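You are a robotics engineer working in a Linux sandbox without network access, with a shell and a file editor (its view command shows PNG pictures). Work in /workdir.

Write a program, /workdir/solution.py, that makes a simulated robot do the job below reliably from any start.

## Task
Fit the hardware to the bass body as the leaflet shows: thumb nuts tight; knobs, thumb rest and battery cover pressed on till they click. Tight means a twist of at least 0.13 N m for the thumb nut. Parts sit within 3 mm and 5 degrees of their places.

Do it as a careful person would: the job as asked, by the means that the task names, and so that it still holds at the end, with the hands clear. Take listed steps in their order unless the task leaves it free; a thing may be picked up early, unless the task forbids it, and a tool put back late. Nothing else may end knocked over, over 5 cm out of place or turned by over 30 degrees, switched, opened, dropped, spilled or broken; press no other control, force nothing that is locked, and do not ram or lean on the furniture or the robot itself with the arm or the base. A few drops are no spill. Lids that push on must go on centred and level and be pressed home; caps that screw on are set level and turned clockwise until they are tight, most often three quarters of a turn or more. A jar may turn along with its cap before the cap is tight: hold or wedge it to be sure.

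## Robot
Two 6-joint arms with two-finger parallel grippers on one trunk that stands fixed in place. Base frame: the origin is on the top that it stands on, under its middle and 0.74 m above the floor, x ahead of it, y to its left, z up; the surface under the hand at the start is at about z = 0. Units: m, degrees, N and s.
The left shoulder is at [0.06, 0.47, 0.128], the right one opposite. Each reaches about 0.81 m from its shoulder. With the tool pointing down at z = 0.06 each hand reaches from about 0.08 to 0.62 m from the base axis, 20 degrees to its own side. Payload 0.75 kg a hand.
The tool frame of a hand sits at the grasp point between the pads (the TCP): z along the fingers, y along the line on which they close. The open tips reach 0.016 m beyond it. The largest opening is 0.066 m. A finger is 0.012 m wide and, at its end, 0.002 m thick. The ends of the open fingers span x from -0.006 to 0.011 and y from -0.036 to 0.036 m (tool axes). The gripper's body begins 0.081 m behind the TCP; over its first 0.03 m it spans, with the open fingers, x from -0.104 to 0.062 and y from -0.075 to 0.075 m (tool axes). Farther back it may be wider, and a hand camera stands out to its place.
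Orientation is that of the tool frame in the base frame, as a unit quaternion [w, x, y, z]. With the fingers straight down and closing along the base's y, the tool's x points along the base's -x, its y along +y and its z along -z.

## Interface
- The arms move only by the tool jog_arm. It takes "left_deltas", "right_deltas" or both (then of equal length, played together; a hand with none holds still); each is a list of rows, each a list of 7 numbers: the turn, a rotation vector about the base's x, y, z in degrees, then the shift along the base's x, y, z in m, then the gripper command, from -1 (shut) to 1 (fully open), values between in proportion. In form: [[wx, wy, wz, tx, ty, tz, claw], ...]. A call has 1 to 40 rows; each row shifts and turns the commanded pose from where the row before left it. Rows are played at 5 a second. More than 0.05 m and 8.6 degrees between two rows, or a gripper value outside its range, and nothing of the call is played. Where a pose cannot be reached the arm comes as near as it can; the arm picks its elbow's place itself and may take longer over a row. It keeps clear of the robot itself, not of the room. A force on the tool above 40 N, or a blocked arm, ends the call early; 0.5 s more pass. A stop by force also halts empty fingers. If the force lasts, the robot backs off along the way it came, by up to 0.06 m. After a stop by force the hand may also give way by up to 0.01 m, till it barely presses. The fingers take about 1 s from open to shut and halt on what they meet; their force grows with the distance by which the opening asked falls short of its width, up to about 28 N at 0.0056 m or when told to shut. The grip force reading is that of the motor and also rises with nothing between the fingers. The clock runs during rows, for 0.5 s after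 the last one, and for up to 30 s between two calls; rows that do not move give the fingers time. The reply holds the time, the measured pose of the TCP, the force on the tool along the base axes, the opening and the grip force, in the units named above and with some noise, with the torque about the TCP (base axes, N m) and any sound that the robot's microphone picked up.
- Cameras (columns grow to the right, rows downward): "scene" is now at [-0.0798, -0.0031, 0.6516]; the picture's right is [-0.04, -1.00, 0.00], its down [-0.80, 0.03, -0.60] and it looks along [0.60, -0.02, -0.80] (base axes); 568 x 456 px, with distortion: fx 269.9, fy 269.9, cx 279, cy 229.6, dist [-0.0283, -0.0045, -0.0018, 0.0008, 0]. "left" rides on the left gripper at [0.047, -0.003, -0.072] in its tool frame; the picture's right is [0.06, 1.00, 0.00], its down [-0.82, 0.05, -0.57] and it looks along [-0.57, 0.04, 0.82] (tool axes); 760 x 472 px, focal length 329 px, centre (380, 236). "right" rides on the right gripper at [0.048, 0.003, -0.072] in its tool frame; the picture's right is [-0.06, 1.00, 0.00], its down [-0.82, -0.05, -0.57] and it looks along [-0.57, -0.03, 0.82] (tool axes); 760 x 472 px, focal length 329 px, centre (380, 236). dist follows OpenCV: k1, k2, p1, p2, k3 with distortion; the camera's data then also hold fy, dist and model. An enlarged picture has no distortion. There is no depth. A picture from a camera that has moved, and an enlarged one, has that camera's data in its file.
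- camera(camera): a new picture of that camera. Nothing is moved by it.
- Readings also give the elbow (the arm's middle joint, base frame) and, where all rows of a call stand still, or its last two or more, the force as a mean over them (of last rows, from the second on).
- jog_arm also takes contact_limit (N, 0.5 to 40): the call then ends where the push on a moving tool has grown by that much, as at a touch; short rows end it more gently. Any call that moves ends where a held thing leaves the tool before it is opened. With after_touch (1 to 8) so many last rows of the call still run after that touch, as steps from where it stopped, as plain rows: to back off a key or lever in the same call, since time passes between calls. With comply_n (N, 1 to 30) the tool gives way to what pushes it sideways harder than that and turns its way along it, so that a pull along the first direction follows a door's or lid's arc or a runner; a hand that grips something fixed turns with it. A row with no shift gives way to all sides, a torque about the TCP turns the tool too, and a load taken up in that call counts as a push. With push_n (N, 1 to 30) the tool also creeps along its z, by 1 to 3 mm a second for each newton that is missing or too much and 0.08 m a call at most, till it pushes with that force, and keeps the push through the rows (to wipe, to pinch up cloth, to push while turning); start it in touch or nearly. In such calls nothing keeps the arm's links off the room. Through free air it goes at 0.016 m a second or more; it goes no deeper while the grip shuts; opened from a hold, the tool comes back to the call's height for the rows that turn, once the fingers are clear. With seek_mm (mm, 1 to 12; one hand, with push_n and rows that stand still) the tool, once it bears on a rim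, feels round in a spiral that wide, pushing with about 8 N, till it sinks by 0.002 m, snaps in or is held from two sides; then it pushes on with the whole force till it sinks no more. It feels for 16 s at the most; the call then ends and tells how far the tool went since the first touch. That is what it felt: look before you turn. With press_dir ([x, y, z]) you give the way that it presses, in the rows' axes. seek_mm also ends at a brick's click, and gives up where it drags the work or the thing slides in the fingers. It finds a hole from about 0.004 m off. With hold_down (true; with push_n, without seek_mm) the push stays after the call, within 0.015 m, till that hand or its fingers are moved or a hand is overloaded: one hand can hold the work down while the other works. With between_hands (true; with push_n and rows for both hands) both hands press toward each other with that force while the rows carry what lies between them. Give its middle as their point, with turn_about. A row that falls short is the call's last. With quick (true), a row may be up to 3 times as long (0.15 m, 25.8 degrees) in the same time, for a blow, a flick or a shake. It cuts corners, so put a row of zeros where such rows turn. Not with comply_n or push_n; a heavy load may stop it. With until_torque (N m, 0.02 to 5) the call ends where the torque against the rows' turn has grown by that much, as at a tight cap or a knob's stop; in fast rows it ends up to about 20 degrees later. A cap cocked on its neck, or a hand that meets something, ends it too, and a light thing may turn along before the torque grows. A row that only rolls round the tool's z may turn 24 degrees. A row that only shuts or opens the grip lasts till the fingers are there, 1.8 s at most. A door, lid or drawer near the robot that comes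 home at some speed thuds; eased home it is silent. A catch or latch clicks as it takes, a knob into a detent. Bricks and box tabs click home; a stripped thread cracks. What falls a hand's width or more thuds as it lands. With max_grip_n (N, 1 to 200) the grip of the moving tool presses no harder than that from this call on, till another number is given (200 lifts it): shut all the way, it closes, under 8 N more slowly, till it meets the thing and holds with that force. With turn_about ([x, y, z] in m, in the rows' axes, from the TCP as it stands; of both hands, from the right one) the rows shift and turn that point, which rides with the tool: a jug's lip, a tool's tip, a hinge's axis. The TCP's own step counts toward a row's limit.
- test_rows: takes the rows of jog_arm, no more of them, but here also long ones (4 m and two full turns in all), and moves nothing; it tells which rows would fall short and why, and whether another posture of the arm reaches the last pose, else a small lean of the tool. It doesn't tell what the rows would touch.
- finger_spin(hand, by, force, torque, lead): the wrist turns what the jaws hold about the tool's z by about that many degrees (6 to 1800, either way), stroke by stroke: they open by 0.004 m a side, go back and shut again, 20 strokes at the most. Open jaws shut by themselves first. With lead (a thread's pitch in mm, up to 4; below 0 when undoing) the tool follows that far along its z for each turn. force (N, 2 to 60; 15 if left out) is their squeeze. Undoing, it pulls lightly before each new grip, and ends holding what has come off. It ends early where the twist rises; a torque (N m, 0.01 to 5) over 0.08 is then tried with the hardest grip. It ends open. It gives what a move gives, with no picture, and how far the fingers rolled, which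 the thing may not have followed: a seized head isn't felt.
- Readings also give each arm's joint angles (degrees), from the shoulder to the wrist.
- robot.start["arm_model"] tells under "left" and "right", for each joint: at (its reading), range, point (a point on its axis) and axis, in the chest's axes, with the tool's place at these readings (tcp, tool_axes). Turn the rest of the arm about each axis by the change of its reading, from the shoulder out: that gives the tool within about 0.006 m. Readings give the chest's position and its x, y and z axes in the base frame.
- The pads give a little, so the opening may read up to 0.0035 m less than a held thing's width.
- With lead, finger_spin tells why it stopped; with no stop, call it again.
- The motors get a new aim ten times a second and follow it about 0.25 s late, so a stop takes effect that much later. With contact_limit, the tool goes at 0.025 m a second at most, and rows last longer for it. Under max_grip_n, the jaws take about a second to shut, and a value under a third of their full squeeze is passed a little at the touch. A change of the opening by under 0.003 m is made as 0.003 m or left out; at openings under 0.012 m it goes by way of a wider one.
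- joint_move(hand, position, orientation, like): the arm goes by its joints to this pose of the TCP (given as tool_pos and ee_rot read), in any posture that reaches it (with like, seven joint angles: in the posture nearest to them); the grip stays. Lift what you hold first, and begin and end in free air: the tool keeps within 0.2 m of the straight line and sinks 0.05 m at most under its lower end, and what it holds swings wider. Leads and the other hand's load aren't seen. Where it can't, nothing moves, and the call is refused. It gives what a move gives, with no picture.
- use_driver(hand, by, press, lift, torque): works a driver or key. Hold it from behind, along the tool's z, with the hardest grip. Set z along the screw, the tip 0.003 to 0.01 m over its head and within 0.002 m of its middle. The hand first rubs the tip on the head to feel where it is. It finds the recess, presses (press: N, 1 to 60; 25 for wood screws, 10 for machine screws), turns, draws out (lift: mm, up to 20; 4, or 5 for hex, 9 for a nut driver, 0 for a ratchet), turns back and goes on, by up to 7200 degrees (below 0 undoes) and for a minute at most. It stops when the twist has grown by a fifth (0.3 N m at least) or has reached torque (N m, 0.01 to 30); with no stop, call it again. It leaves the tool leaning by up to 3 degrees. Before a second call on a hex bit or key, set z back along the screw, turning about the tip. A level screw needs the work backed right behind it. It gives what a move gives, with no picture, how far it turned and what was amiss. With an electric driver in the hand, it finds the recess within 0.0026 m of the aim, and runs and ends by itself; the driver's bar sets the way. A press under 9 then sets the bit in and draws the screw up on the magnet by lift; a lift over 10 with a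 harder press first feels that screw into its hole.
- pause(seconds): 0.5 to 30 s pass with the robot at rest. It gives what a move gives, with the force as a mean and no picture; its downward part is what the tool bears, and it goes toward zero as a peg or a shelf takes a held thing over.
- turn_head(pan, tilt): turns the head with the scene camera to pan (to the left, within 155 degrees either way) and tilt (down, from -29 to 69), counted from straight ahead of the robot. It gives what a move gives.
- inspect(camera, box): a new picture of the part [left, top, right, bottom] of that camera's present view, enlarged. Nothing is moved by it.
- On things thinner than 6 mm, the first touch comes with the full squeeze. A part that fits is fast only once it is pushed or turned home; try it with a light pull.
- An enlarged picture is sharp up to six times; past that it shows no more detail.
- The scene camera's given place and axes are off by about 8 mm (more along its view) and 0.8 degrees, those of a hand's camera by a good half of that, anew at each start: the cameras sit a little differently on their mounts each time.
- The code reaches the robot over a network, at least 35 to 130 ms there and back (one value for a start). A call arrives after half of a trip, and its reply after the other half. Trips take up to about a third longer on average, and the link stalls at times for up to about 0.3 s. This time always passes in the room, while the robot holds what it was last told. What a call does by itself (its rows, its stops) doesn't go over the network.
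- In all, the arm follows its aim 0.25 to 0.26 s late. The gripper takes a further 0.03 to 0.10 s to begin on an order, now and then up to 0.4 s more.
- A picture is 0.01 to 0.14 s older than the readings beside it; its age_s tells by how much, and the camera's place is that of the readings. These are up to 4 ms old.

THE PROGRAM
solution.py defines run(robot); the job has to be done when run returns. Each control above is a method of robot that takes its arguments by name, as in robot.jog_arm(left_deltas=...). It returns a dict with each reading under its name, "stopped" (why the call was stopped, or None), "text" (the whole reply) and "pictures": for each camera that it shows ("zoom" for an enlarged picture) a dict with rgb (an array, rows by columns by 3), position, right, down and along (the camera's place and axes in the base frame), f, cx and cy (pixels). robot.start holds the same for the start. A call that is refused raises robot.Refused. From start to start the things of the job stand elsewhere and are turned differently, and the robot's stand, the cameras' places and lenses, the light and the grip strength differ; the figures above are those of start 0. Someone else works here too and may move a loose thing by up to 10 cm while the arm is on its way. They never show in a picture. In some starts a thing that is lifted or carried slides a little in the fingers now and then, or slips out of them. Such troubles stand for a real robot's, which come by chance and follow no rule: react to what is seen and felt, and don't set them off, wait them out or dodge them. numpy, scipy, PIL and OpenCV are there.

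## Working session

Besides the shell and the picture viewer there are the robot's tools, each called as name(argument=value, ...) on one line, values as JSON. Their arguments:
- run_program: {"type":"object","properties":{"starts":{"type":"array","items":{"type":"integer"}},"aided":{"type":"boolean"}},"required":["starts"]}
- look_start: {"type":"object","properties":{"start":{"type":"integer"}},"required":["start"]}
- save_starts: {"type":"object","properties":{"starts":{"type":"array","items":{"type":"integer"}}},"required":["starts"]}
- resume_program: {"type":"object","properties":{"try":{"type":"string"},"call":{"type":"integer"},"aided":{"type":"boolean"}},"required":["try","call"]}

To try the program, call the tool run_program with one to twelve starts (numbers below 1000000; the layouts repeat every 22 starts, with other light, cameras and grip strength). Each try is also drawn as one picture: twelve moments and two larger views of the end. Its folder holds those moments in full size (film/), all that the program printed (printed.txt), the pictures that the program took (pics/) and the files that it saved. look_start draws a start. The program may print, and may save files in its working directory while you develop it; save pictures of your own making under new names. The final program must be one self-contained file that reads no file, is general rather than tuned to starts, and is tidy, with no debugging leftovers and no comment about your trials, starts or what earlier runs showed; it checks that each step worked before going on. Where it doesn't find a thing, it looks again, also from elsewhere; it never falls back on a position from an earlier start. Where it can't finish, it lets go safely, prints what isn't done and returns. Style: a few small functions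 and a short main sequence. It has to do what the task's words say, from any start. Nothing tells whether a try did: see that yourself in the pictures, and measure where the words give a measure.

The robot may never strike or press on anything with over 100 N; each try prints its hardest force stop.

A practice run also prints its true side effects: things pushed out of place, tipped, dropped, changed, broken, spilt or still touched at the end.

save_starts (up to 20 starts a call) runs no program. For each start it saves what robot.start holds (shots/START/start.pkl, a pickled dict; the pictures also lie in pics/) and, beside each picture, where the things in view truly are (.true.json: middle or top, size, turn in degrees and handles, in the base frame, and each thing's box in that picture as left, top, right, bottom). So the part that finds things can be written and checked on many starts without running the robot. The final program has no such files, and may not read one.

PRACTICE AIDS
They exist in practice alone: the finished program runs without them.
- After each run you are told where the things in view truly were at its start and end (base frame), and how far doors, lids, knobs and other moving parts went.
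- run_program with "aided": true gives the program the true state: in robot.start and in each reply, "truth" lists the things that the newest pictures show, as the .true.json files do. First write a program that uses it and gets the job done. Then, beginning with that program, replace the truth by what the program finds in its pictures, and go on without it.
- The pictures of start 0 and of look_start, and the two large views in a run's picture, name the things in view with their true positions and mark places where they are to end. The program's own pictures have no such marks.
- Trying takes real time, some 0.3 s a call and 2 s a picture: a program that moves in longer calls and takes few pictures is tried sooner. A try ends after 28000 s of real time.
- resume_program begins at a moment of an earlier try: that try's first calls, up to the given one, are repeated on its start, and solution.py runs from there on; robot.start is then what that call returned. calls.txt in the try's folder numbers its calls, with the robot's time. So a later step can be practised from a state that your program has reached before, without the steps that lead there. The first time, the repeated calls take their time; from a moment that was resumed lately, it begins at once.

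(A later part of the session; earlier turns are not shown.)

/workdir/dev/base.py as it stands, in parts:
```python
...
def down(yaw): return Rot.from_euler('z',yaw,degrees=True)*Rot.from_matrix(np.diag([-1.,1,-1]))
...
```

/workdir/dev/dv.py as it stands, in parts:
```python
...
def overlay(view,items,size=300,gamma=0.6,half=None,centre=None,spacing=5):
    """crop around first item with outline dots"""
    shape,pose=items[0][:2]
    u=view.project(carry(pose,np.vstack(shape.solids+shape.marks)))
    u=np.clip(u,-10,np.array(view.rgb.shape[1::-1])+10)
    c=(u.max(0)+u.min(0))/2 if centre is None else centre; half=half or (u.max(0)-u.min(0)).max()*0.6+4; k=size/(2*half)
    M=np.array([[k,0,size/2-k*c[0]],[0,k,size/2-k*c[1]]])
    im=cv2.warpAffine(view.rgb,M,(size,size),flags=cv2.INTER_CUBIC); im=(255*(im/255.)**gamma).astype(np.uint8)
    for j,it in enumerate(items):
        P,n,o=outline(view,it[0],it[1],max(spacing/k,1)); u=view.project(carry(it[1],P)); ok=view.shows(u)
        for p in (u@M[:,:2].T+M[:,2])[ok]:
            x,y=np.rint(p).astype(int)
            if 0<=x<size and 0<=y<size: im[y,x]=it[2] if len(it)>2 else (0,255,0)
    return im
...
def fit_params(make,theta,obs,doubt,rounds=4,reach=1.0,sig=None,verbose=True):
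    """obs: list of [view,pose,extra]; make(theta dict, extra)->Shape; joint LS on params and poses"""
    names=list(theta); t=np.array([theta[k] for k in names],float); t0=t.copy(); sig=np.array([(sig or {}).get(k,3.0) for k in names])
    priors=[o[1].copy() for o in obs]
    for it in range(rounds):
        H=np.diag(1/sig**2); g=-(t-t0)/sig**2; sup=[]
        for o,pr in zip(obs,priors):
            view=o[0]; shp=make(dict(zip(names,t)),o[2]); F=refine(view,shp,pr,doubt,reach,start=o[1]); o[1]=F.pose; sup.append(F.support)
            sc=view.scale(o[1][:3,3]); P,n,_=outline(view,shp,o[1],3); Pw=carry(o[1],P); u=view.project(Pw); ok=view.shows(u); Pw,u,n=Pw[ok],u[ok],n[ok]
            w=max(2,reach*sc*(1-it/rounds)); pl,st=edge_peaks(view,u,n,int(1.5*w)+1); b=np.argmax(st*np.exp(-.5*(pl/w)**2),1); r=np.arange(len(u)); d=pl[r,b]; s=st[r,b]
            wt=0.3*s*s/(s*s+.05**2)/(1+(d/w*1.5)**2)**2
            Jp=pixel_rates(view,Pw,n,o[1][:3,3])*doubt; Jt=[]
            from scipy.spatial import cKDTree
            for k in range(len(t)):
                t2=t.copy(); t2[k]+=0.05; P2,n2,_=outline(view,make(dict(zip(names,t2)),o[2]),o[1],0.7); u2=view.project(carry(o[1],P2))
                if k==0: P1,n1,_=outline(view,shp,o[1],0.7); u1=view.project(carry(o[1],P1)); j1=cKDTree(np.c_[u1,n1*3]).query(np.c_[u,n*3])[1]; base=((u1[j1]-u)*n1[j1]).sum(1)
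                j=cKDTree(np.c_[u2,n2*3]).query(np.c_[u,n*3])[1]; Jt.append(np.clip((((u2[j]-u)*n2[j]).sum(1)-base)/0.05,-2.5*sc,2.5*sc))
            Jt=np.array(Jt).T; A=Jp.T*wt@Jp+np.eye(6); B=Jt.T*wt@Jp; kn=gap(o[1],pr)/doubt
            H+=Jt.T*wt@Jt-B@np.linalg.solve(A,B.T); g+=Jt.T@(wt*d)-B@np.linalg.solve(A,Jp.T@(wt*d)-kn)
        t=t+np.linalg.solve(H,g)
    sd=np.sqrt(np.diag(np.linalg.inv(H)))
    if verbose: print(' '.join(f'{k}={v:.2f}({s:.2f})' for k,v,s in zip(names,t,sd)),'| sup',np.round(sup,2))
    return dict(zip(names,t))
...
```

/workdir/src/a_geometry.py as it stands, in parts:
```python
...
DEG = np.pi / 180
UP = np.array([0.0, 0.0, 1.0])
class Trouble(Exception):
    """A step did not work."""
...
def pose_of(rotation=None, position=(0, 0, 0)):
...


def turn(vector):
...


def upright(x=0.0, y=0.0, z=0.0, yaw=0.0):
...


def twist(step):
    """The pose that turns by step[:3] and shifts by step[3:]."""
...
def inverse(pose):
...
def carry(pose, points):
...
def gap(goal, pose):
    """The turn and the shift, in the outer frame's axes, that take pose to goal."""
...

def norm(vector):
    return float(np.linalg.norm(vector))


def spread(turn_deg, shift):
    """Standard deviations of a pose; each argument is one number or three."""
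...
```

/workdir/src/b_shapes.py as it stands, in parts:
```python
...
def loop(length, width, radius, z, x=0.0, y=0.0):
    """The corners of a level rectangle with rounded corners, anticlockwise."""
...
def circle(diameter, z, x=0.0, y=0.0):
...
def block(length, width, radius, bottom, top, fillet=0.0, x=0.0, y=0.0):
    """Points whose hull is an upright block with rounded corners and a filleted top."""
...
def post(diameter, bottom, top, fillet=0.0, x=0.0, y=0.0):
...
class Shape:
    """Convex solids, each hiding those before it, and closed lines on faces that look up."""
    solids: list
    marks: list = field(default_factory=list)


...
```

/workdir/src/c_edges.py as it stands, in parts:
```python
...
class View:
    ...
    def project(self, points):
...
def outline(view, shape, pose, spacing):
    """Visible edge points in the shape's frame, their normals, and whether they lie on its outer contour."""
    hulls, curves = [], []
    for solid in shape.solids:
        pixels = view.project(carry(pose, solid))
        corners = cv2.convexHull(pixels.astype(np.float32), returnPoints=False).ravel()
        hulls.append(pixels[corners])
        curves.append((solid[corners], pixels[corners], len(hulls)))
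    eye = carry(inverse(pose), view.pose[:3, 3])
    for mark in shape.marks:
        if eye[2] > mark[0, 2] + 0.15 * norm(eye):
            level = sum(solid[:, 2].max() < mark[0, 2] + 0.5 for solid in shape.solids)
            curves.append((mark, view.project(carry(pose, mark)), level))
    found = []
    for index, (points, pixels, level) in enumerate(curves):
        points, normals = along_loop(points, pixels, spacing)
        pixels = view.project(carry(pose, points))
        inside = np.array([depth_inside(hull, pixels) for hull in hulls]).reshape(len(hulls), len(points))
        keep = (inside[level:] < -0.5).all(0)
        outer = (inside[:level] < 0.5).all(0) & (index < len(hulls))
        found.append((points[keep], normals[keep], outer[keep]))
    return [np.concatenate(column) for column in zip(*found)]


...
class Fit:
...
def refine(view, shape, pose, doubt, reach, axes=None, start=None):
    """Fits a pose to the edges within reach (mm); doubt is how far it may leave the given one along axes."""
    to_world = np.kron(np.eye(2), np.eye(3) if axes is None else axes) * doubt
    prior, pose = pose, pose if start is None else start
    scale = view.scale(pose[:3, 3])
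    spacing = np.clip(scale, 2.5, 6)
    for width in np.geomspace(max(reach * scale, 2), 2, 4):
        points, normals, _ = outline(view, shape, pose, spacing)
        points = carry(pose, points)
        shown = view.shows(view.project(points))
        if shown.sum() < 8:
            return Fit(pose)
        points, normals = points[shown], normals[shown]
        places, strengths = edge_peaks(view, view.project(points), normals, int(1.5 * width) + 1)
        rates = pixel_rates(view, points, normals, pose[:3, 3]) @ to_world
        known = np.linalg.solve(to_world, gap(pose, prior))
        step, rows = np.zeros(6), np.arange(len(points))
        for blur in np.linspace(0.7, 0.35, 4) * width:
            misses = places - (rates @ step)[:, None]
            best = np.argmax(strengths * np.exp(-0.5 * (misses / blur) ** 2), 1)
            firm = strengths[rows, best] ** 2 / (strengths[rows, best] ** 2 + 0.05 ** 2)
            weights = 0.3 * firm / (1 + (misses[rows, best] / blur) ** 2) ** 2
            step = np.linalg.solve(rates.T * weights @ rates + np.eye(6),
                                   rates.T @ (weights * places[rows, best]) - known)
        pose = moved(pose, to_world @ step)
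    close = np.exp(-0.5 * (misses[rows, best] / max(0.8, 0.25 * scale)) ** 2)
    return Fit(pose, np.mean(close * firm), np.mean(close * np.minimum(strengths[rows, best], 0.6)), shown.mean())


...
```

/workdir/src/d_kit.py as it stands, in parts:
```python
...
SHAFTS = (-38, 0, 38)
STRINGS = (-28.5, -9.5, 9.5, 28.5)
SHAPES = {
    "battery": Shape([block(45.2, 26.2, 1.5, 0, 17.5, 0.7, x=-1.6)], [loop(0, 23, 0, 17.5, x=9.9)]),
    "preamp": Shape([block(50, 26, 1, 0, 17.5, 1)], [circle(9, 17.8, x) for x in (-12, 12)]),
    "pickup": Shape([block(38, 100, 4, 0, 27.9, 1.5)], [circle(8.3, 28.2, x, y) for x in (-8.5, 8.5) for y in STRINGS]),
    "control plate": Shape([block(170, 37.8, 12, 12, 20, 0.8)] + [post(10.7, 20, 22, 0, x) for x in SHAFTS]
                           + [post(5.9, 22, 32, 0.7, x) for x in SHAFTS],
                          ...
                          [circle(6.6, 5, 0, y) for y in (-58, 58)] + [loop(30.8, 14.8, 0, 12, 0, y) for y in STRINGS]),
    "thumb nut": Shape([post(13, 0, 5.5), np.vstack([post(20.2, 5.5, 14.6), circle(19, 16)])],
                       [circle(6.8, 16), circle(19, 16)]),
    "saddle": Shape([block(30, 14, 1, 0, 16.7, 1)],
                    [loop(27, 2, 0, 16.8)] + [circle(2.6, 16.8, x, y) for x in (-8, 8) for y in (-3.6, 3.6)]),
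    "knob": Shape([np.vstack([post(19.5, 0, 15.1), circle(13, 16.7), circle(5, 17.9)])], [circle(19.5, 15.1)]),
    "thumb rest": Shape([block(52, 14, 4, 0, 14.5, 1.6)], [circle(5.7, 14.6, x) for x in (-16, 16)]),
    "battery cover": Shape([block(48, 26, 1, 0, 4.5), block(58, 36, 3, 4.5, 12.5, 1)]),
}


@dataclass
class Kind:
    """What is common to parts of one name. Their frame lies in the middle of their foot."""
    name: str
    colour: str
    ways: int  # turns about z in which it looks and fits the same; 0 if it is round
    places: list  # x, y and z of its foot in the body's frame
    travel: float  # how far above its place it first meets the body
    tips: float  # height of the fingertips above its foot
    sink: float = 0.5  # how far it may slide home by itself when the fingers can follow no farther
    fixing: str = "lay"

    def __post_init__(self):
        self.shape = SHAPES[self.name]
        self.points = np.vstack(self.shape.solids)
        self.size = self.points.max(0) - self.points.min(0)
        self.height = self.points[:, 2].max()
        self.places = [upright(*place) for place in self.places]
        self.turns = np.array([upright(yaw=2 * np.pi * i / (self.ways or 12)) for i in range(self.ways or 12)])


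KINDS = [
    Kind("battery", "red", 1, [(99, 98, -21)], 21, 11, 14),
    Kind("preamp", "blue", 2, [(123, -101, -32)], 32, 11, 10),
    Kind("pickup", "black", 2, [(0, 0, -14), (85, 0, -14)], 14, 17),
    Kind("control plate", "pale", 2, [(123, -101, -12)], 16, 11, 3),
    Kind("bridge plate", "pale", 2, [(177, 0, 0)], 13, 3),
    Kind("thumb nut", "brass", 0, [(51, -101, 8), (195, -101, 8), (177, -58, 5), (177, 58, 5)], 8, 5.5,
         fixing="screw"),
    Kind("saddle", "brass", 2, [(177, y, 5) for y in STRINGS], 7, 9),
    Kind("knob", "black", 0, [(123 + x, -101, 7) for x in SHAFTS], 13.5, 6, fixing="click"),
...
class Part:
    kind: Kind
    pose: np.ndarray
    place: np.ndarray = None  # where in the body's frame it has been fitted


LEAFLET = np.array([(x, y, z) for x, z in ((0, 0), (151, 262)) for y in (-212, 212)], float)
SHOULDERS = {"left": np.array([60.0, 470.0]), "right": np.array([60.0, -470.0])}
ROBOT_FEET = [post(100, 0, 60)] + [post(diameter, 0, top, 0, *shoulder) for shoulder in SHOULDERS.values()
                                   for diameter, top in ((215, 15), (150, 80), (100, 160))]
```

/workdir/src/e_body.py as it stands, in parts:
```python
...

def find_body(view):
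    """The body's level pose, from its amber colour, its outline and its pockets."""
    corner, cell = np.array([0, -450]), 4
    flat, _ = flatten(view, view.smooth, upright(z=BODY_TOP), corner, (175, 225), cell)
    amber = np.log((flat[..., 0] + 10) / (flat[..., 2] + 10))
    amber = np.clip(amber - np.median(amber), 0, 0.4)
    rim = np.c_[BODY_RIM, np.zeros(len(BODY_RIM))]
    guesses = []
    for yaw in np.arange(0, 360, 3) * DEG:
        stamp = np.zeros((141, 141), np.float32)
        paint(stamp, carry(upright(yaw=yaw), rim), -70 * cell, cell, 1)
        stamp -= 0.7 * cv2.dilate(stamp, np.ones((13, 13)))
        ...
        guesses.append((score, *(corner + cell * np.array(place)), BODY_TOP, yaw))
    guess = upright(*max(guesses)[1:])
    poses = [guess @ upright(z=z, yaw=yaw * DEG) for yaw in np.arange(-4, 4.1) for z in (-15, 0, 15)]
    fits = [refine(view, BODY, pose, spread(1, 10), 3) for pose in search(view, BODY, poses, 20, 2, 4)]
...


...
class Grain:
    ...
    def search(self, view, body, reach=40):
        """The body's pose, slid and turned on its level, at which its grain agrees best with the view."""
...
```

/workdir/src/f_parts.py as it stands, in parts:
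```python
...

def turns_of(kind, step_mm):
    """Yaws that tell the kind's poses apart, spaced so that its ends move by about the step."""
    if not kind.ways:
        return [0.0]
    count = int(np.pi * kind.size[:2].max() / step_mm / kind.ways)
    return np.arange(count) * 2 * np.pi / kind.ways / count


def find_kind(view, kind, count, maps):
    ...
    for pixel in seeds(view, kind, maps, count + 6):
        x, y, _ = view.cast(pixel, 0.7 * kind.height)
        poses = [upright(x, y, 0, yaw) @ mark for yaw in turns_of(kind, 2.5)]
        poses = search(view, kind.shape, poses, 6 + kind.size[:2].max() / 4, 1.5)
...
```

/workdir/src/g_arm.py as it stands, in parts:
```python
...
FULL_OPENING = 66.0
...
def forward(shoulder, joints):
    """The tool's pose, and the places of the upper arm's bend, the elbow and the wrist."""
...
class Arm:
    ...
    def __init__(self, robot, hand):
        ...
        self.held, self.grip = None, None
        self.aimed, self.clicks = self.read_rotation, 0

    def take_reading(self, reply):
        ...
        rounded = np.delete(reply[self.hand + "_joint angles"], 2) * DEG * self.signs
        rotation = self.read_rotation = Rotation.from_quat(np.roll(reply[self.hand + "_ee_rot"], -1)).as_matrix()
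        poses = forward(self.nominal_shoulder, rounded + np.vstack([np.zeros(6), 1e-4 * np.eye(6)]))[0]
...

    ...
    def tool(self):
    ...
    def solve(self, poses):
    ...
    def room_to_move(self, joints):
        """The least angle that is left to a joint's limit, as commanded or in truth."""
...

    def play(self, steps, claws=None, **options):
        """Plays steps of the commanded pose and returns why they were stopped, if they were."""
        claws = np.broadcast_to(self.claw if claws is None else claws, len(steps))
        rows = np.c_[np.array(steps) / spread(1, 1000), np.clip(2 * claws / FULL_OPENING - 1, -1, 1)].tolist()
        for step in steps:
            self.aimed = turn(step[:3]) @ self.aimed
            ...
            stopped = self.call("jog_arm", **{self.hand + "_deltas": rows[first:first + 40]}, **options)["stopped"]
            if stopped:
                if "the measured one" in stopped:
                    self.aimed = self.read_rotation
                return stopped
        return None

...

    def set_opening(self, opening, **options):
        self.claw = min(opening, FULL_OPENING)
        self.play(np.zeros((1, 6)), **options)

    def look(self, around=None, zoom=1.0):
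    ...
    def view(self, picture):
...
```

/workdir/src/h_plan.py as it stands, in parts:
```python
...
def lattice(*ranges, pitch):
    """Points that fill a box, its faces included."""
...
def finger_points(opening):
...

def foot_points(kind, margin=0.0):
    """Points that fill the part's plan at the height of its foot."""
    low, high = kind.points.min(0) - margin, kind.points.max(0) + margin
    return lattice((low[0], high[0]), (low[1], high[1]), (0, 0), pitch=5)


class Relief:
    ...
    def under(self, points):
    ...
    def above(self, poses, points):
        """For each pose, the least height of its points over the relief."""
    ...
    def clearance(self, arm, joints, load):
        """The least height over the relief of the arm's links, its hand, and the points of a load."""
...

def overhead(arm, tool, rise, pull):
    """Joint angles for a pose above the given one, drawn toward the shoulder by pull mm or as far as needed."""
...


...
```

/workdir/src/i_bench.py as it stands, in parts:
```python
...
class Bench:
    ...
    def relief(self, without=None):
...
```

```bash
cd /workdir
python3 - <<'P'
import re
def sub(path,a,b,count=1):
    s=open(path).read(); assert a in s,(path,a); open(path,'w').write(s.replace(a,b) if count==0 else s.replace(a,b,count))
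# ---- geometry
sub('src/a_geometry.py','''def norm(vector):''','''def tilt_of(pose):
    return np.arccos(np.clip(pose[..., 2, 2], -1, 1))


def norm(vector):''')
# ---- shapes
sub('src/b_shapes.py','''    """Convex solids, each hiding those before it, and closed lines on faces that look up."""
    solids: list
    marks: list = field(default_factory=list)
''','''    """Convex solids from the lowest up, and closed lines on faces that look up and on faces that look down."""
    solids: list
    marks: list = field(default_factory=list)
    under: list = field(default_factory=list)
''')
sub('src/c_edges.py','''    hulls, curves = [], []
    for solid in shape.solids:
''','''    hulls, curves, eye = [], [], carry(inverse(pose), view.pose[:3, 3])
    for solid in shape.solids if eye[2] > 0 else shape.solids[::-1]:
''')
sub('src/c_edges.py','''    eye = carry(inverse(pose), view.pose[:3, 3])
    for mark in shape.marks:
''','''    for mark in shape.marks:
''')
sub('src/c_edges.py','''    found = []
    for index, (points''','''    if eye[2] < -0.15 * norm(eye):
        curves += [(mark, view.project(carry(pose, mark)), len(hulls)) for mark in shape.under]
    found = []
    for index, (points''')
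sub('src/c_edges.py','''    for index, (points, pixels, level) in enumerate(curves):''','''    for points, pixels, level in curves:''')
sub('src/c_edges.py','''        outer = (inside[:level] < 0.5).all(0) & (index < len(hulls))
        found.append((points[keep], normals[keep], outer[keep]))''','''        found.append((points[keep], normals[keep]))''')
sub('src/c_edges.py','''"""Visible edge points in the shape's frame, their normals, and whether they lie on its outer contour."""''','''"""Visible edge points in the shape's frame, and their normals in the picture."""''')
sub('src/c_edges.py','points, normals, _ = outline','points, normals = outline',0)
sub('src/c_edges.py','''    pose: np.ndarray
    support: float = 0.0
    strength: float = 0.0
    seen: float = 0.0
''','''    pose: np.ndarray
    support: float = 0.0  # share of the outline in view that lies on edges
    strength: float = 0.0  # mean contrast along it
    seen: float = 0.0  # share of the outline that is in view
    length: float = 0.0  # length of the outline in view

    @property
    def evidence(self):
        return (self.support - 0.45) * self.length
''')
sub('src/c_edges.py','''    return Fit(pose, np.mean(close * firm), np.mean(close * np.minimum(strengths[rows, best], 0.6)), shown.mean())''',
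'''    return Fit(pose, np.mean(close * firm), np.mean(close * np.minimum(strengths[rows, best], 0.6)), shown.mean(),
               len(points) * spacing / scale)''')
s=open('dev/dv.py').read()
s=s.replace('P,n,o=outline','P,n=outline').replace('P,n,_=outline','P,n=outline').replace('P2,n2,_=outline','P2,n2=outline').replace('P1,n1,_=outline','P1,n1=outline'); open('dev/dv.py','w').write(s)
# ---- kit
s=open('src/d_kit.py').read()
i=s.index('    "thumb nut": Shape'); j=s.index('LEAFLET =')
s=s[:i]+'''    "thumb nut": Shape([post(13, 0, 5.5), np.vstack([post(20.2, 5.5, 14.6), circle(19, 16)])],
                       [circle(6.8, 16), circle(19, 16)], [circle(6.8, 0)]),
    "saddle": Shape([block(30, 14, 1, 0, 16.7, 1)],
                    [loop(27, 2, 0, 16.8)] + [circle(2.6, 16.8, x, y) for x in (-8, 8) for y in (-3.6, 3.6)]),
    "knob": Shape([np.vstack([post(19.5, 0, 15.1), circle(13, 16.7), circle(5, 17.9)])],
                  [circle(19.5, 15.1)], [circle(19.5, 0), circle(6.8, 0)]),
    "thumb rest": Shape([block(52, 14, 4, 0, 14.5, 1.6)], [circle(5.7, 14.6, x) for x in (-16, 16)]),
    "battery cover": Shape([block(48, 26, 1, 0, 3.2), block(58, 36, 3, 3.2, 11.4, 1)]),
}


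@dataclass(eq=False)
class Kind:
    """What is common to parts of one name. Their frame lies in the middle of their foot."""
    name: str
    colour: str
    ways: int  # turns about z in which it looks and fits the same; 0 if it is round
    places: list  # x, y and z of its foot in the body's frame
    travel: float  # how far above its place it first meets the body
    entered: float  # how far above its place it is safely on its way in
    tips: float  # height of the fingertips above its foot
    sink: float = 0.5  # how far it may slide home by itself when the fingers can follow no farther
    fixing: str = "lay"
    plate: str = None  # the plate that carries it
    pad: tuple = None  # where on its top to press, if not on the middle

    def __post_init__(self):
        self.shape = SHAPES[self.name]
        self.points = np.vstack(self.shape.solids + [np.zeros(3)])
        self.low, self.high = self.points.min(0), self.points.max(0)
        self.size, self.middle = self.high - self.low, (self.high + self.low) / 2
        self.pad = self.pad or (0, 0, self.high[2])
        self.places = [upright(*place) for place in self.places]
        self.turns = np.array([upright(yaw=2 * np.pi * i / (self.ways or 12)) for i in range(self.ways or 12)])
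        tumbles = [(0, 0), (2, 0), (1, 0), (0, 1), (-1, 0), (0, -1)][:{0: 3, 1: 6, 2: 4}[self.ways]]
        self.rests = [self.resting(turn(np.r_[quarters, 0] * np.pi / 2)) for quarters in tumbles]
        self.on_side = self.rests[2 if self.size[0] < WIDEST_GRASP else 3]

    def resting(self, rotation):
        """Its pose when it is turned so and rests on the origin."""
        return pose_of(rotation, UP * np.abs(rotation[2]) @ self.size / 2 * UP - rotation @ self.middle)


WIDEST_GRASP = 60
KINDS = [
    Kind("battery", "red", 1, [(99, 98, -21)], 21, 17, 11, 14),
    Kind("preamp", "blue", 2, [(123, -101, -32)], 32, 15, 11, 10),
    Kind("pickup", "black", 2, [(0, 0, -14), (85, 0, -14)], 14, 9, 17),
    Kind("control plate", "pale", 2, [(123, -101, -12)], 16, 6, 11, 3, pad=(19, 0, 20)),
    Kind("bridge plate", "pale", 2, [(177, 0, 0)], 13, 6, 3),
    Kind("thumb nut", "brass", 0, [(51, -101, 8), (195, -101, 8), (177, -58, 5), (177, 58, 5)], 8, 7, 5.5,
         fixing="screw"),
    Kind("saddle", "brass", 2, [(177, y, 5) for y in STRINGS], 7, 4, 9, plate="bridge plate"),
    Kind("knob", "black", 0, [(123 + x, -101, 10.5) for x in SHAFTS], 9.5, 7, 5, fixing="click", plate="control plate"),
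    Kind("thumb rest", "black", 2, [(15, 70, 0)], 8, 5, 5, fixing="click"),
    Kind("battery cover", "black", 2, [(99, 98, -3.2)], 3.2, 2.6, 5.5, fixing="click"),
]


@dataclass(eq=False)
class Part:
    kind: Kind
    pose: np.ndarray
    place: np.ndarray = None  # where in the body's frame it has been fitted
    sure: bool = True  # whether it is known to lie there, and which way up


'''+s[j:]
s=s.replace("return pose_of(rotation, UP * np.abs(rotation[2]) @ self.size / 2 * UP - rotation @ self.middle)","return pose_of(rotation, UP * (np.abs(rotation[2]) @ self.size / 2) - rotation @ self.middle)")
s=s.replace('''        self.rests = [self.resting(turn(np.r_[quarters, 0] * np.pi / 2)) for quarters in tumbles]''','''        self.rests = [self.resting(turn(np.r_[quarters, 0] * np.pi / 2)) for quarters in tumbles]''')
open('src/d_kit.py','w').write(s)
sub('src/f_parts.py','0.7 * kind.height','0.7 * kind.high[2]')
sub('src/f_parts.py','''def turns_of(kind, step_mm):
    """Yaws that tell the kind's poses apart, spaced so that its ends move by about the step."""
    if not kind.ways:
        return [0.0]
    count = int(np.pi * kind.size[:2].max() / step_mm / kind.ways)
    return np.arange(count) * 2 * np.pi / kind.ways / count
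''','''def yaws_of(kind, step, rest=np.eye(4)):
    """Yaws that tell the poses of a resting part apart, spaced so that its ends move by about the step."""
    ways = kind.ways if abs(rest[2, 2]) > 0.5 else 1
    if not ways:
        return [0.0]
    return np.linspace(0, 2 * np.pi / ways, int(np.pi * kind.size.max() / step / ways), endpoint=False)
''')
sub('src/f_parts.py','turns_of(kind, 2.5)','yaws_of(kind, 2.5)')
open('src/f_parts.py','a').write('''

def find_any_way_up(view, kind, point, radius, step):
    """Fits of a part that rests or leans anyhow near a point, the likeliest first."""
    fits = []
    for rest in kind.rests:
        poses = [upright(*point, yaw) @ rest for yaw in yaws_of(kind, 2 * step, rest)]
        fits += [refine(view, kind.shape, pose, spread(4, 5), 2 * step)
                 for pose in search(view, kind.shape, poses, radius, step, 4)]
    return sorted(fits, key=lambda fit: -fit.evidence)


def find_leaning(view, kind, fit):
    """The given fit, or a clearly better one in which the part leans."""
    pivot = pose_of(None, carry(fit.pose, kind.middle))
    fits = []
    for x, y in product((-24, -12, 0, 12, 24), repeat=2):
        leant = pivot @ twist(np.r_[x * DEG, y * DEG, 0, 0, 0, 0]) @ inverse(pivot) @ fit.pose
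        fits += [refine(view, kind.shape, pose, spread(10, 8), 3) for pose in search(view, kind.shape, [leant], 6, 1, 1)]
    best = max(fits, key=lambda other: other.evidence)
    return best if best.support > fit.support + 0.08 else fit
''')
# ---- body
sub('src/e_body.py','''def find_body(view):
    """The body's level pose, from its amber colour, its outline and its pockets."""
''','''def guess_body(view):
    """The body's rough pose, from its amber colour and its outline."""
''')
sub('src/e_body.py','''    guess = upright(*max(guesses)[1:])
    poses =''','''    return upright(*max(guesses)[1:])


def find_body(view):
    """The bare body's pose, from its pockets."""
    guess = guess_body(view)
    poses =''')
# ---- arm
sub('src/g_arm.py','''            if stopped:
                if "the measured one" in stopped:
                    self.aimed = self.read_rotation
                return stopped
''','''            if stopped:
                return stopped
''')
sub('src/g_arm.py','rotation = self.read_rotation = Rotation','rotation = Rotation')
sub('src/g_arm.py','self.aimed, self.clicks = self.read_rotation, 0','self.aimed, self.clicks = self.tool[:3, :3], 0')
sub('src/g_arm.py','''    def set_opening(self, opening, **options):
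        self.claw = min(opening, FULL_OPENING)
        self.play(np.zeros((1, 6)), **options)
''','''    def relax(self):
        """Brings the command to the middle of the joints' play, so that the tool stays put when it is shaken."""
        aims = np.array([self.joints + self.slack * self.STICK, self.joints])
        before, after = forward(self.nominal_shoulder, aims - self.offsets - self.SAG)[0]
        self.slack = np.zeros(6)
        self.play([gap(after, before)])

    def roll_rows(self, roll, pace=23.5 * DEG):
        """Rows that turn the last joint alone to an angle."""
        angle = roll - self.read[5]
        rows = int(abs(angle) / pace) + 1
        return [np.r_[self.aimed[:, 2] * angle / rows, 0, 0, 0]] * rows

    def push(self, force, rows):
        stopped = self.play(np.zeros((rows, 6)), push_n=force, press_dir=[0, 0, -1])
        if stopped:
            raise Trouble(f"the push was stopped: {stopped}")

    def set_opening(self, opening, **options):
        self.claw = min(opening, FULL_OPENING)
        self.play(np.zeros((1, 6)), **options)
''')
sub('src/g_arm.py','''    def play(self, steps, claws=None, **options):
        """Plays steps of the commanded pose and returns why they were stopped, if they were."""
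        claws = np.broadcast_to(self.claw if claws is None else claws, len(steps))
        rows = np.c_[np.array(steps) / spread(1, 1000), np.clip(2 * claws / FULL_OPENING - 1, -1, 1)].tolist()
''','''    def play(self, steps, **options):
        """Plays steps of the commanded pose and returns why they were stopped, if they were."""
        rows = np.insert(np.array(steps) / spread(1, 1000), 6, 2 * self.claw / FULL_OPENING - 1, axis=1).tolist()
''')
P
grep -n "def follow" -A 45 src/g_arm.py
```

```text
122:    def follow(self, path, **options):
123-        """Moves through joint angles, one per row, allowing for the play in each joint."""
124-        aims, slack, last = [self.joints + self.slack * self.STICK], self.slack, self.joints
125-        for joints in path:
126-            slack = np.clip(slack + (joints - last) / self.STICK * 4, -1, 1)
127-            aims.append(joints + slack * self.STICK)
128-            last = joints
129-        poses = forward(self.nominal_shoulder, np.array(aims) - self.offsets - self.SAG)[0]
130-        self.slack, steps = slack, []
131-        for before, after in zip(poses, poses[1:]):
132-            step = gap(after, before)
133-            count = int(max(norm(step[:3]) / (8.4 * DEG), norm(step[3:]) / 48)) + 1
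134-            steps += [step / count] * count
135-        return self.play(steps + [np.zeros(6)], **options)
136-
137-    def glide(self, goal, pace=8, **options):
138-        """Moves the tool along a straight line by about pace mm a row, easing in at the end."""
139-        start = self.tool
140-        step = gap(goal, start)
141-        shares = eased(max(norm(step[3:]) / pace, norm(step[:3]) / (4 * DEG)))
142-        return self.follow(self.solve(np.array([moved(start, share * step) for share in shares])), **options)
143-
144-    def settle(self, goal, within, tries=5):
145-        """Runs up to the goal from one side again and again till the tool stands over it within so many mm."""
146-        joints = self.solve(goal)
147-        run_up = self.RUN_UP * [1, 1, np.clip((joints[2] - JOINT_LOW[2]) / self.RUN_UP[2], 0.3, 1), 1, 1, 1]
148-        for attempt in range(tries):
149-            gain = 1 if attempt == 0 or norm(miss[3:5]) > 2 else 0.7 / np.sqrt(attempt)
150-            aim = self.joints + gain * (joints - self.joints)
151-            away = [self.joints + share * (aim - run_up - self.joints) for share in (0.5, 1, 1)]
152-            stopped = self.follow(away + [aim - (1 - share) * run_up for share in eased(3)])
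153-            miss = gap(goal, self.tool)
154-            if stopped or (norm(miss[3:5]) < within and abs(miss[5]) < 2.5 and norm(miss[:3]) < within * DEG):
155-                break
156-        return miss
157-
158-    def relax(self):
159-        """Brings the command to the middle of the joints' play, so that the tool stays put when it is shaken."""
160-        aims = np.array([self.joints + self.slack * self.STICK, self.joints])
161-        before, after = forward(self.nominal_shoulder, aims - self.offsets - self.SAG)[0]
162-        self.slack = np.zeros(6)
163-        self.play([gap(after, before)])
164-
165-    def roll_rows(self, roll, pace=23.5 * DEG):
166-        """Rows that turn the last joint alone to an angle."""
167-        angle = roll - self.read[5]
```

```bash
cd /workdir; python3 - <<'P'
def sub(path,a,b,count=1):
    s=open(path).read(); assert a in s,(path,a); open(path,'w').write(s.replace(a,b) if count==0 else s.replace(a,b,count))
sub('src/h_plan.py','''def foot_points(kind, margin=0.0):
    """Points that fill the part's plan at the height of its foot."""
    low, high = kind.points.min(0) - margin, kind.points.max(0) + margin
    return lattice((low[0], high[0]), (low[1], high[1]), (0, 0), pitch=5)
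''','''def bulk_points(kind):
    return lattice(*zip(kind.low, kind.high), pitch=8)
''')
s=open('src/h_plan.py').read()
i=s.index('@dataclass\nclass Grasp'); j=s.index('def overhead')
s=s[:i]+'''@dataclass(eq=False)
class Grasp:
    tool: np.ndarray  # in the part's frame
    width: float
    opening: float  # of the fingers on their way to the part and from it


@dataclass
class Leg:
    """One carrying of a part by one arm, either to its place or to a spot from which it is taken again."""
    cost: float
    arm: Arm
    grasp: Grasp
    start: np.ndarray
    goal: np.ndarray
    final: bool = False


def tool_at(tips, yaw, lean, centre=TIPS):
    """The pose of a tool that points down, leans about its closing axis and has its tips at a point."""
    return upright(*tips, yaw) @ twist(np.r_[0, lean, 0, 0, 0, 0]) @ FINGERS_DOWN @ pose_of(None, -centre)


def fitting_grasps(kind, spare=14):
    """Grasps from above, with which the part can be fitted."""
    centre = TIPS * [kind.fixing != "screw", 1, 1]
    sides = [(0, kind.size[1]), (np.pi / 2, kind.size[0])][:2 if kind.ways else 1]
    return [Grasp(tool_at((*kind.middle[:2], kind.tips), yaw + flip, lean, centre), width, min(width + spare, FULL_OPENING))
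            for yaw, width in sides if width < WIDEST_GRASP for flip in ((0, np.pi) if kind.ways == 1 else (0,))
            for lean in np.array([0, 4, -4, 8, -8, 16, -16, 24, -24, 32, -32, 40, -40]) * DEG]


def turning_grasps(kind, spare):
    """Grasps on the part's middle from all around."""
    frames = [turn([0, 0, np.pi / 2]), np.eye(3), turn([np.pi / 2, 0, 0])]
    return [Grasp(pose_of(frame, kind.middle) @ tool_at((0, 0, 0), flip, lean) @ upright(z=2), width,
                  min(width + spare, FULL_OPENING))
            for frame, width in zip(frames, kind.size) if width < WIDEST_GRASP
            for flip in (0, np.pi) for lean in np.arange(0, 360, 11.25) * DEG]


def backed_off(tool, distance):
    return tool @ upright(z=-distance)


def lean_of(tools):
    return np.pi - tilt_of(tools)


def strain(arm, tools, rise):
    """How awkward it is to work at these tool poses and so many mm above them; infinite if out of reach."""
    joints = arm.solve(np.stack([tools, upright(z=rise) @ tools]))
    cost = np.maximum(42 - joints[1, ..., 2] / DEG, 0) / 15 + np.maximum(np.abs(joints[0, ..., 5]) / DEG - 90, 0) / 150
    return np.where((arm.room_to_move(joints).min(0) > 0) & (lean_of(tools) < 62 * DEG), cost, np.inf), joints[0]


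def rate_grasps(relief, arm, kind, poses, grasps, fitting=False):
    """The cost of each grasp on a part that stands at each pose, and the symmetric pose that gives it."""
    poses = np.array(poses)[:, None] @ kind.turns
    tools = poses[:, None] @ np.array([grasp.tool for grasp in grasps])[:, None]
    costs, joints = strain(arm, tools, kind.travel + 5 if fitting else 12)
    costs += lean_of(tools) / DEG / (25 if not fitting else 2 if kind.fixing == "screw" else 7)
    for index, grasp in enumerate(grasps):
        possible = np.isfinite(costs[:, index])
        load = np.vstack([finger_points(grasp.width + 6 if fitting else grasp.opening), finger_points(grasp.width + 2)])
        clear = relief.clearance(arm, joints[:, index][possible], load) > 0.7 - kind.sink * fitting
        costs[:, index][possible] += np.where(clear, max(grasp.width - 42, 0) / 25, np.inf)
    best = costs.argmin(2)
    return costs.min(2), poses[np.arange(len(poses))[:, None], best]


def free_spots(relief, kind, rest, centre):
    """Poses around a point in which the part can rest free on the table or on the body, and what each costs."""
    grid = lattice(*[(middle - 190, middle + 190) for middle in centre[:2]], pitch=15)
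    yaws = np.arange(0, 2 / max(kind.ways, 1), 1 / 12 if kind.ways else 2) * np.pi
    spots = np.array([upright(x, y, 0, yaw) for yaw in yaws for x, y in grid])
    spots[:, 2, 3] = relief.under(spots[:, :3, 3])
    spots = spots[np.isin(spots[:, 2, 3], (0, BODY_TOP))]
    half = np.abs(rest[:2, :3]) @ kind.size / 2
    around = lattice(*zip(-half - 8, half + 8), (0, 0), pitch=5)
    spots = spots[relief.above(spots, around) >= 0]
    borne = (relief.under(around @ np.swapaxes(spots[:, :3, :3], 1, 2) + spots[:, None, :3, 3]) == spots[:, 2, 3, None])
    spots = spots[borne.mean(1) >= (1 if kind.size.max() < WIDEST_GRASP else 0.7)]
    return spots @ rest, np.linalg.norm(spots[:, :2, 3] - centre[:2], axis=1) / 1000 + spots[:, 2, 3] / 100


def cheapest(costs, count):
    return [index for index in np.argsort(costs)[:count] if np.isfinite(costs[index])]


class Planner:
    """Chooses the arm and the grasp for one part's next move."""
    RELAY_COST = 1.5

    def __init__(self, relief, arms, part, failed):
        self.relief, self.arms, self.part, self.kind, self.failed = relief, arms, part, part.kind, failed

    def rate(self, arm, poses, grasps, fitting=False):
        return rate_grasps(self.relief, arm, self.kind, poses, grasps, fitting)

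    def rate_taking(self, arm, grasps):
        """Costs and poses for taking the part where it lies; grasps like those that failed cost more."""
        (costs,), (starts,) = self.rate(arm, [self.part.pose], grasps)
        for leg in self.failed:
            costs += [1.5 * (leg.arm is arm and norm(gap(leg.grasp.tool, grasp.tool)[:3]) < 6 * DEG) for grasp in grasps]
        return costs, starts

    def laying(self, arm, grasps, taking, spots, spot_costs):
        """The best leg that takes the part with one of the grasps and sets it on one of the spots."""
        costs, starts = taking
        chosen = cheapest(costs + lean_of(spots[0] @ np.array([grasp.tool for grasp in grasps])) ** 2, 6)
        if not chosen:
            return []
        laying, goals = self.rate(arm, spots, [grasps[index] for index in chosen])
        laying += costs[chosen] + spot_costs[:, None]
        spot, index = np.unravel_index(laying.argmin(), laying.shape)
        return [Leg(laying[spot, index], arm, grasps[chosen[index]], starts[chosen[index]], goals[spot, index])]

    def toward(self, seat, spare):
        """Legs that bring an upright part to its seat, or to a spot from which it gets there better."""
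        grasps, legs = fitting_grasps(self.kind, spare), []
        taking = {arm: self.rate_taking(arm, grasps) for arm in self.arms}
        fitting = {arm: [rated[0] for rated in self.rate(arm, [seat], grasps, True)] for arm in self.arms}
        for arm in self.arms:
            legs += [Leg(*entry, True) for entry in zip(taking[arm][0] + fitting[arm][0], [arm] * len(grasps), grasps,
                                                        taking[arm][1], fitting[arm][1])]
        least = sum(min(costs.min() for costs, _ in rated.values()) for rated in (taking, fitting))
        if min(leg.cost for leg in legs) > least + self.RELAY_COST:
            spots, spot_costs = free_spots(self.relief, self.kind, np.eye(4), (300, 0))
            onward = np.full(len(spots), np.inf)
            for arm in self.arms:
                for index in cheapest(fitting[arm][0], 5):
                    onward = np.minimum(onward, self.rate(arm, spots, [grasps[index]])[0][:, 0] + fitting[arm][0][index])
            for arm in self.arms:
                legs += self.laying(arm, grasps, taking[arm], spots, spot_costs + onward + self.RELAY_COST)
        return legs

    def turning(self, rest, spare):
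        """Legs that set a fallen part down in a resting pose."""
        grasps = turning_grasps(self.kind, spare)
        spots = free_spots(self.relief, self.kind, rest, self.part.pose[:2, 3])
        return sum((self.laying(arm, grasps, self.rate_taking(arm, grasps), *spots) for arm in self.arms), [])

    def next_leg(self, seat):
        standing = tilt_of(self.part.pose) < 5 * DEG
        for spare in (14, 7):
            for legs in ([lambda: self.toward(seat, spare)] * standing + [
                    lambda: self.turning(np.eye(4), spare), lambda: self.turning(self.kind.on_side, spare)]):
                leg = min(legs(), key=lambda leg: leg.cost, default=None)
                if leg and np.isfinite(leg.cost):
                    return leg
        return None


'''+s[j:]
open('src/h_plan.py','w').write(s)
P
sed -n '/^def overhead/,$p' src/h_plan.py | head -5; cat dev/tplan.py
```

```text
def overhead(arm, tool, rise, pull):
    """Joint angles for a pose above the given one, drawn toward the shoulder by pull mm or as far as needed."""
    inward = np.r_[arm.shoulder[:2] - tool[:2, 3], 0]
    pulls = np.arange(min(pull, max(norm(inward) - 300, 0)), 300, 10)
    joints = arm.solve(np.array([moved(tool, np.r_[0, 0, 0, rise * UP + way * inward / norm(inward)]) for way in pulls]))
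from dv import *
class R: pass
rb=R(); rb.start=pickle.load(open('/workdir/shots/0/start.pkl','rb')); arms=[Arm(rb,h) for h in('left','right')]
K={k.name:k for k in KINDS}
if not os.path.exists('/tmp/worlds.pkl'):
    S_=pickle.load(open('/tmp/surv.pkl','rb')); W={}
    for s,(v,z,B,tr) in S_.items():
        lf=find_leaflet(v); v.hide([LEAFLET],lf.pose,3); tb=find_table(v); r,l,far=tb
        v.hidden|=~silhouette(v,loop(far+20,l-r-16,0,0,far/2-18,(l+r)/2)); v.hide(ROBOT_FEET,np.eye(4),5)
        for a,b in zip(BODY_RIM,np.roll(BODY_RIM,1,0)): v.hide([np.array([(*p,z) for p in (a,b) for z in (0,-40)])],B,3)
        cv2.fillPoly(v.hidden,[v.project(carry(B,np.c_[BODY_RIM,0*BODY_RIM[:,0]])).astype(np.int32)],1)
        W[s]=(tb,lf.pose,B,truths(tr)+[('thumb nut',P) for _,P in find_kind(v,K['thumb nut'],4,colour_maps(v))])
    pickle.dump(W,open('/tmp/worlds.pkl','wb'))
W=pickle.load(open('/tmp/worlds.pkl','rb'))
for s,(tb,lf,B,T) in W.items():
    if sys.argv[1:] and str(s) not in sys.argv[1:]: continue
    parts=[Part(K[n],P) for n,P in T]; msg=''; t=time.time()
    for k in KINDS:
        for place,part in zip(k.places,[p for p in parts if p.kind is k]):
            msg+=' '+k.name[:2]+k.name[-1]+':'
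            for it in range(4):
                rel=Relief(tb,lf,B,[p for p in parts if p is not part])
                leg=plan_leg(rel,arms,part,B@place,lambda:relay_spots(rel,k,(280,0,yaw_of(B)),180),[])
                if leg is None: msg+='NONE'; break
                msg+=f"{leg.arm.hand[0].upper()}{leg.grasp.lean/DEG:.0f}"+(f"({leg.cost:.1f})" if leg.cost>3 else '')
                part.pose=leg.goal
                if leg.final: break
            part.pose=B@place; part.place=place
    print(s,round(time.time()-t),msg)
```

```bash
cd /workdir; ls src dev; wc -l src/*.py
```

```text
dev:
__pycache__
ba.py
ba2.py
ba3.py
ba4.py
base.py
build.py
cal.py
col.py
comp.py
data.py
dims.py
dims2.py
dv.py
fing.py
harness.py
kin.py
leaf.py
meas.py
obs3.pkl
outl.py
sheet.py
snaps.sh
sock.py
tbody.py
tfind.py
top.png
tplan.py

src:
a_geometry.py
b_shapes.py
c_edges.py
d_kit.py
e_body.py
f_parts.py
g_arm.py
h_plan.py
i_bench.py
j_handle.py
   80 src/a_geometry.py
   56 src/b_shapes.py
  204 src/c_edges.py
  101 src/d_kit.py
  160 src/e_body.py
  115 src/f_parts.py
  206 src/g_arm.py
  277 src/h_plan.py
  222 src/i_bench.py
   98 src/j_handle.py
 1519 total
```

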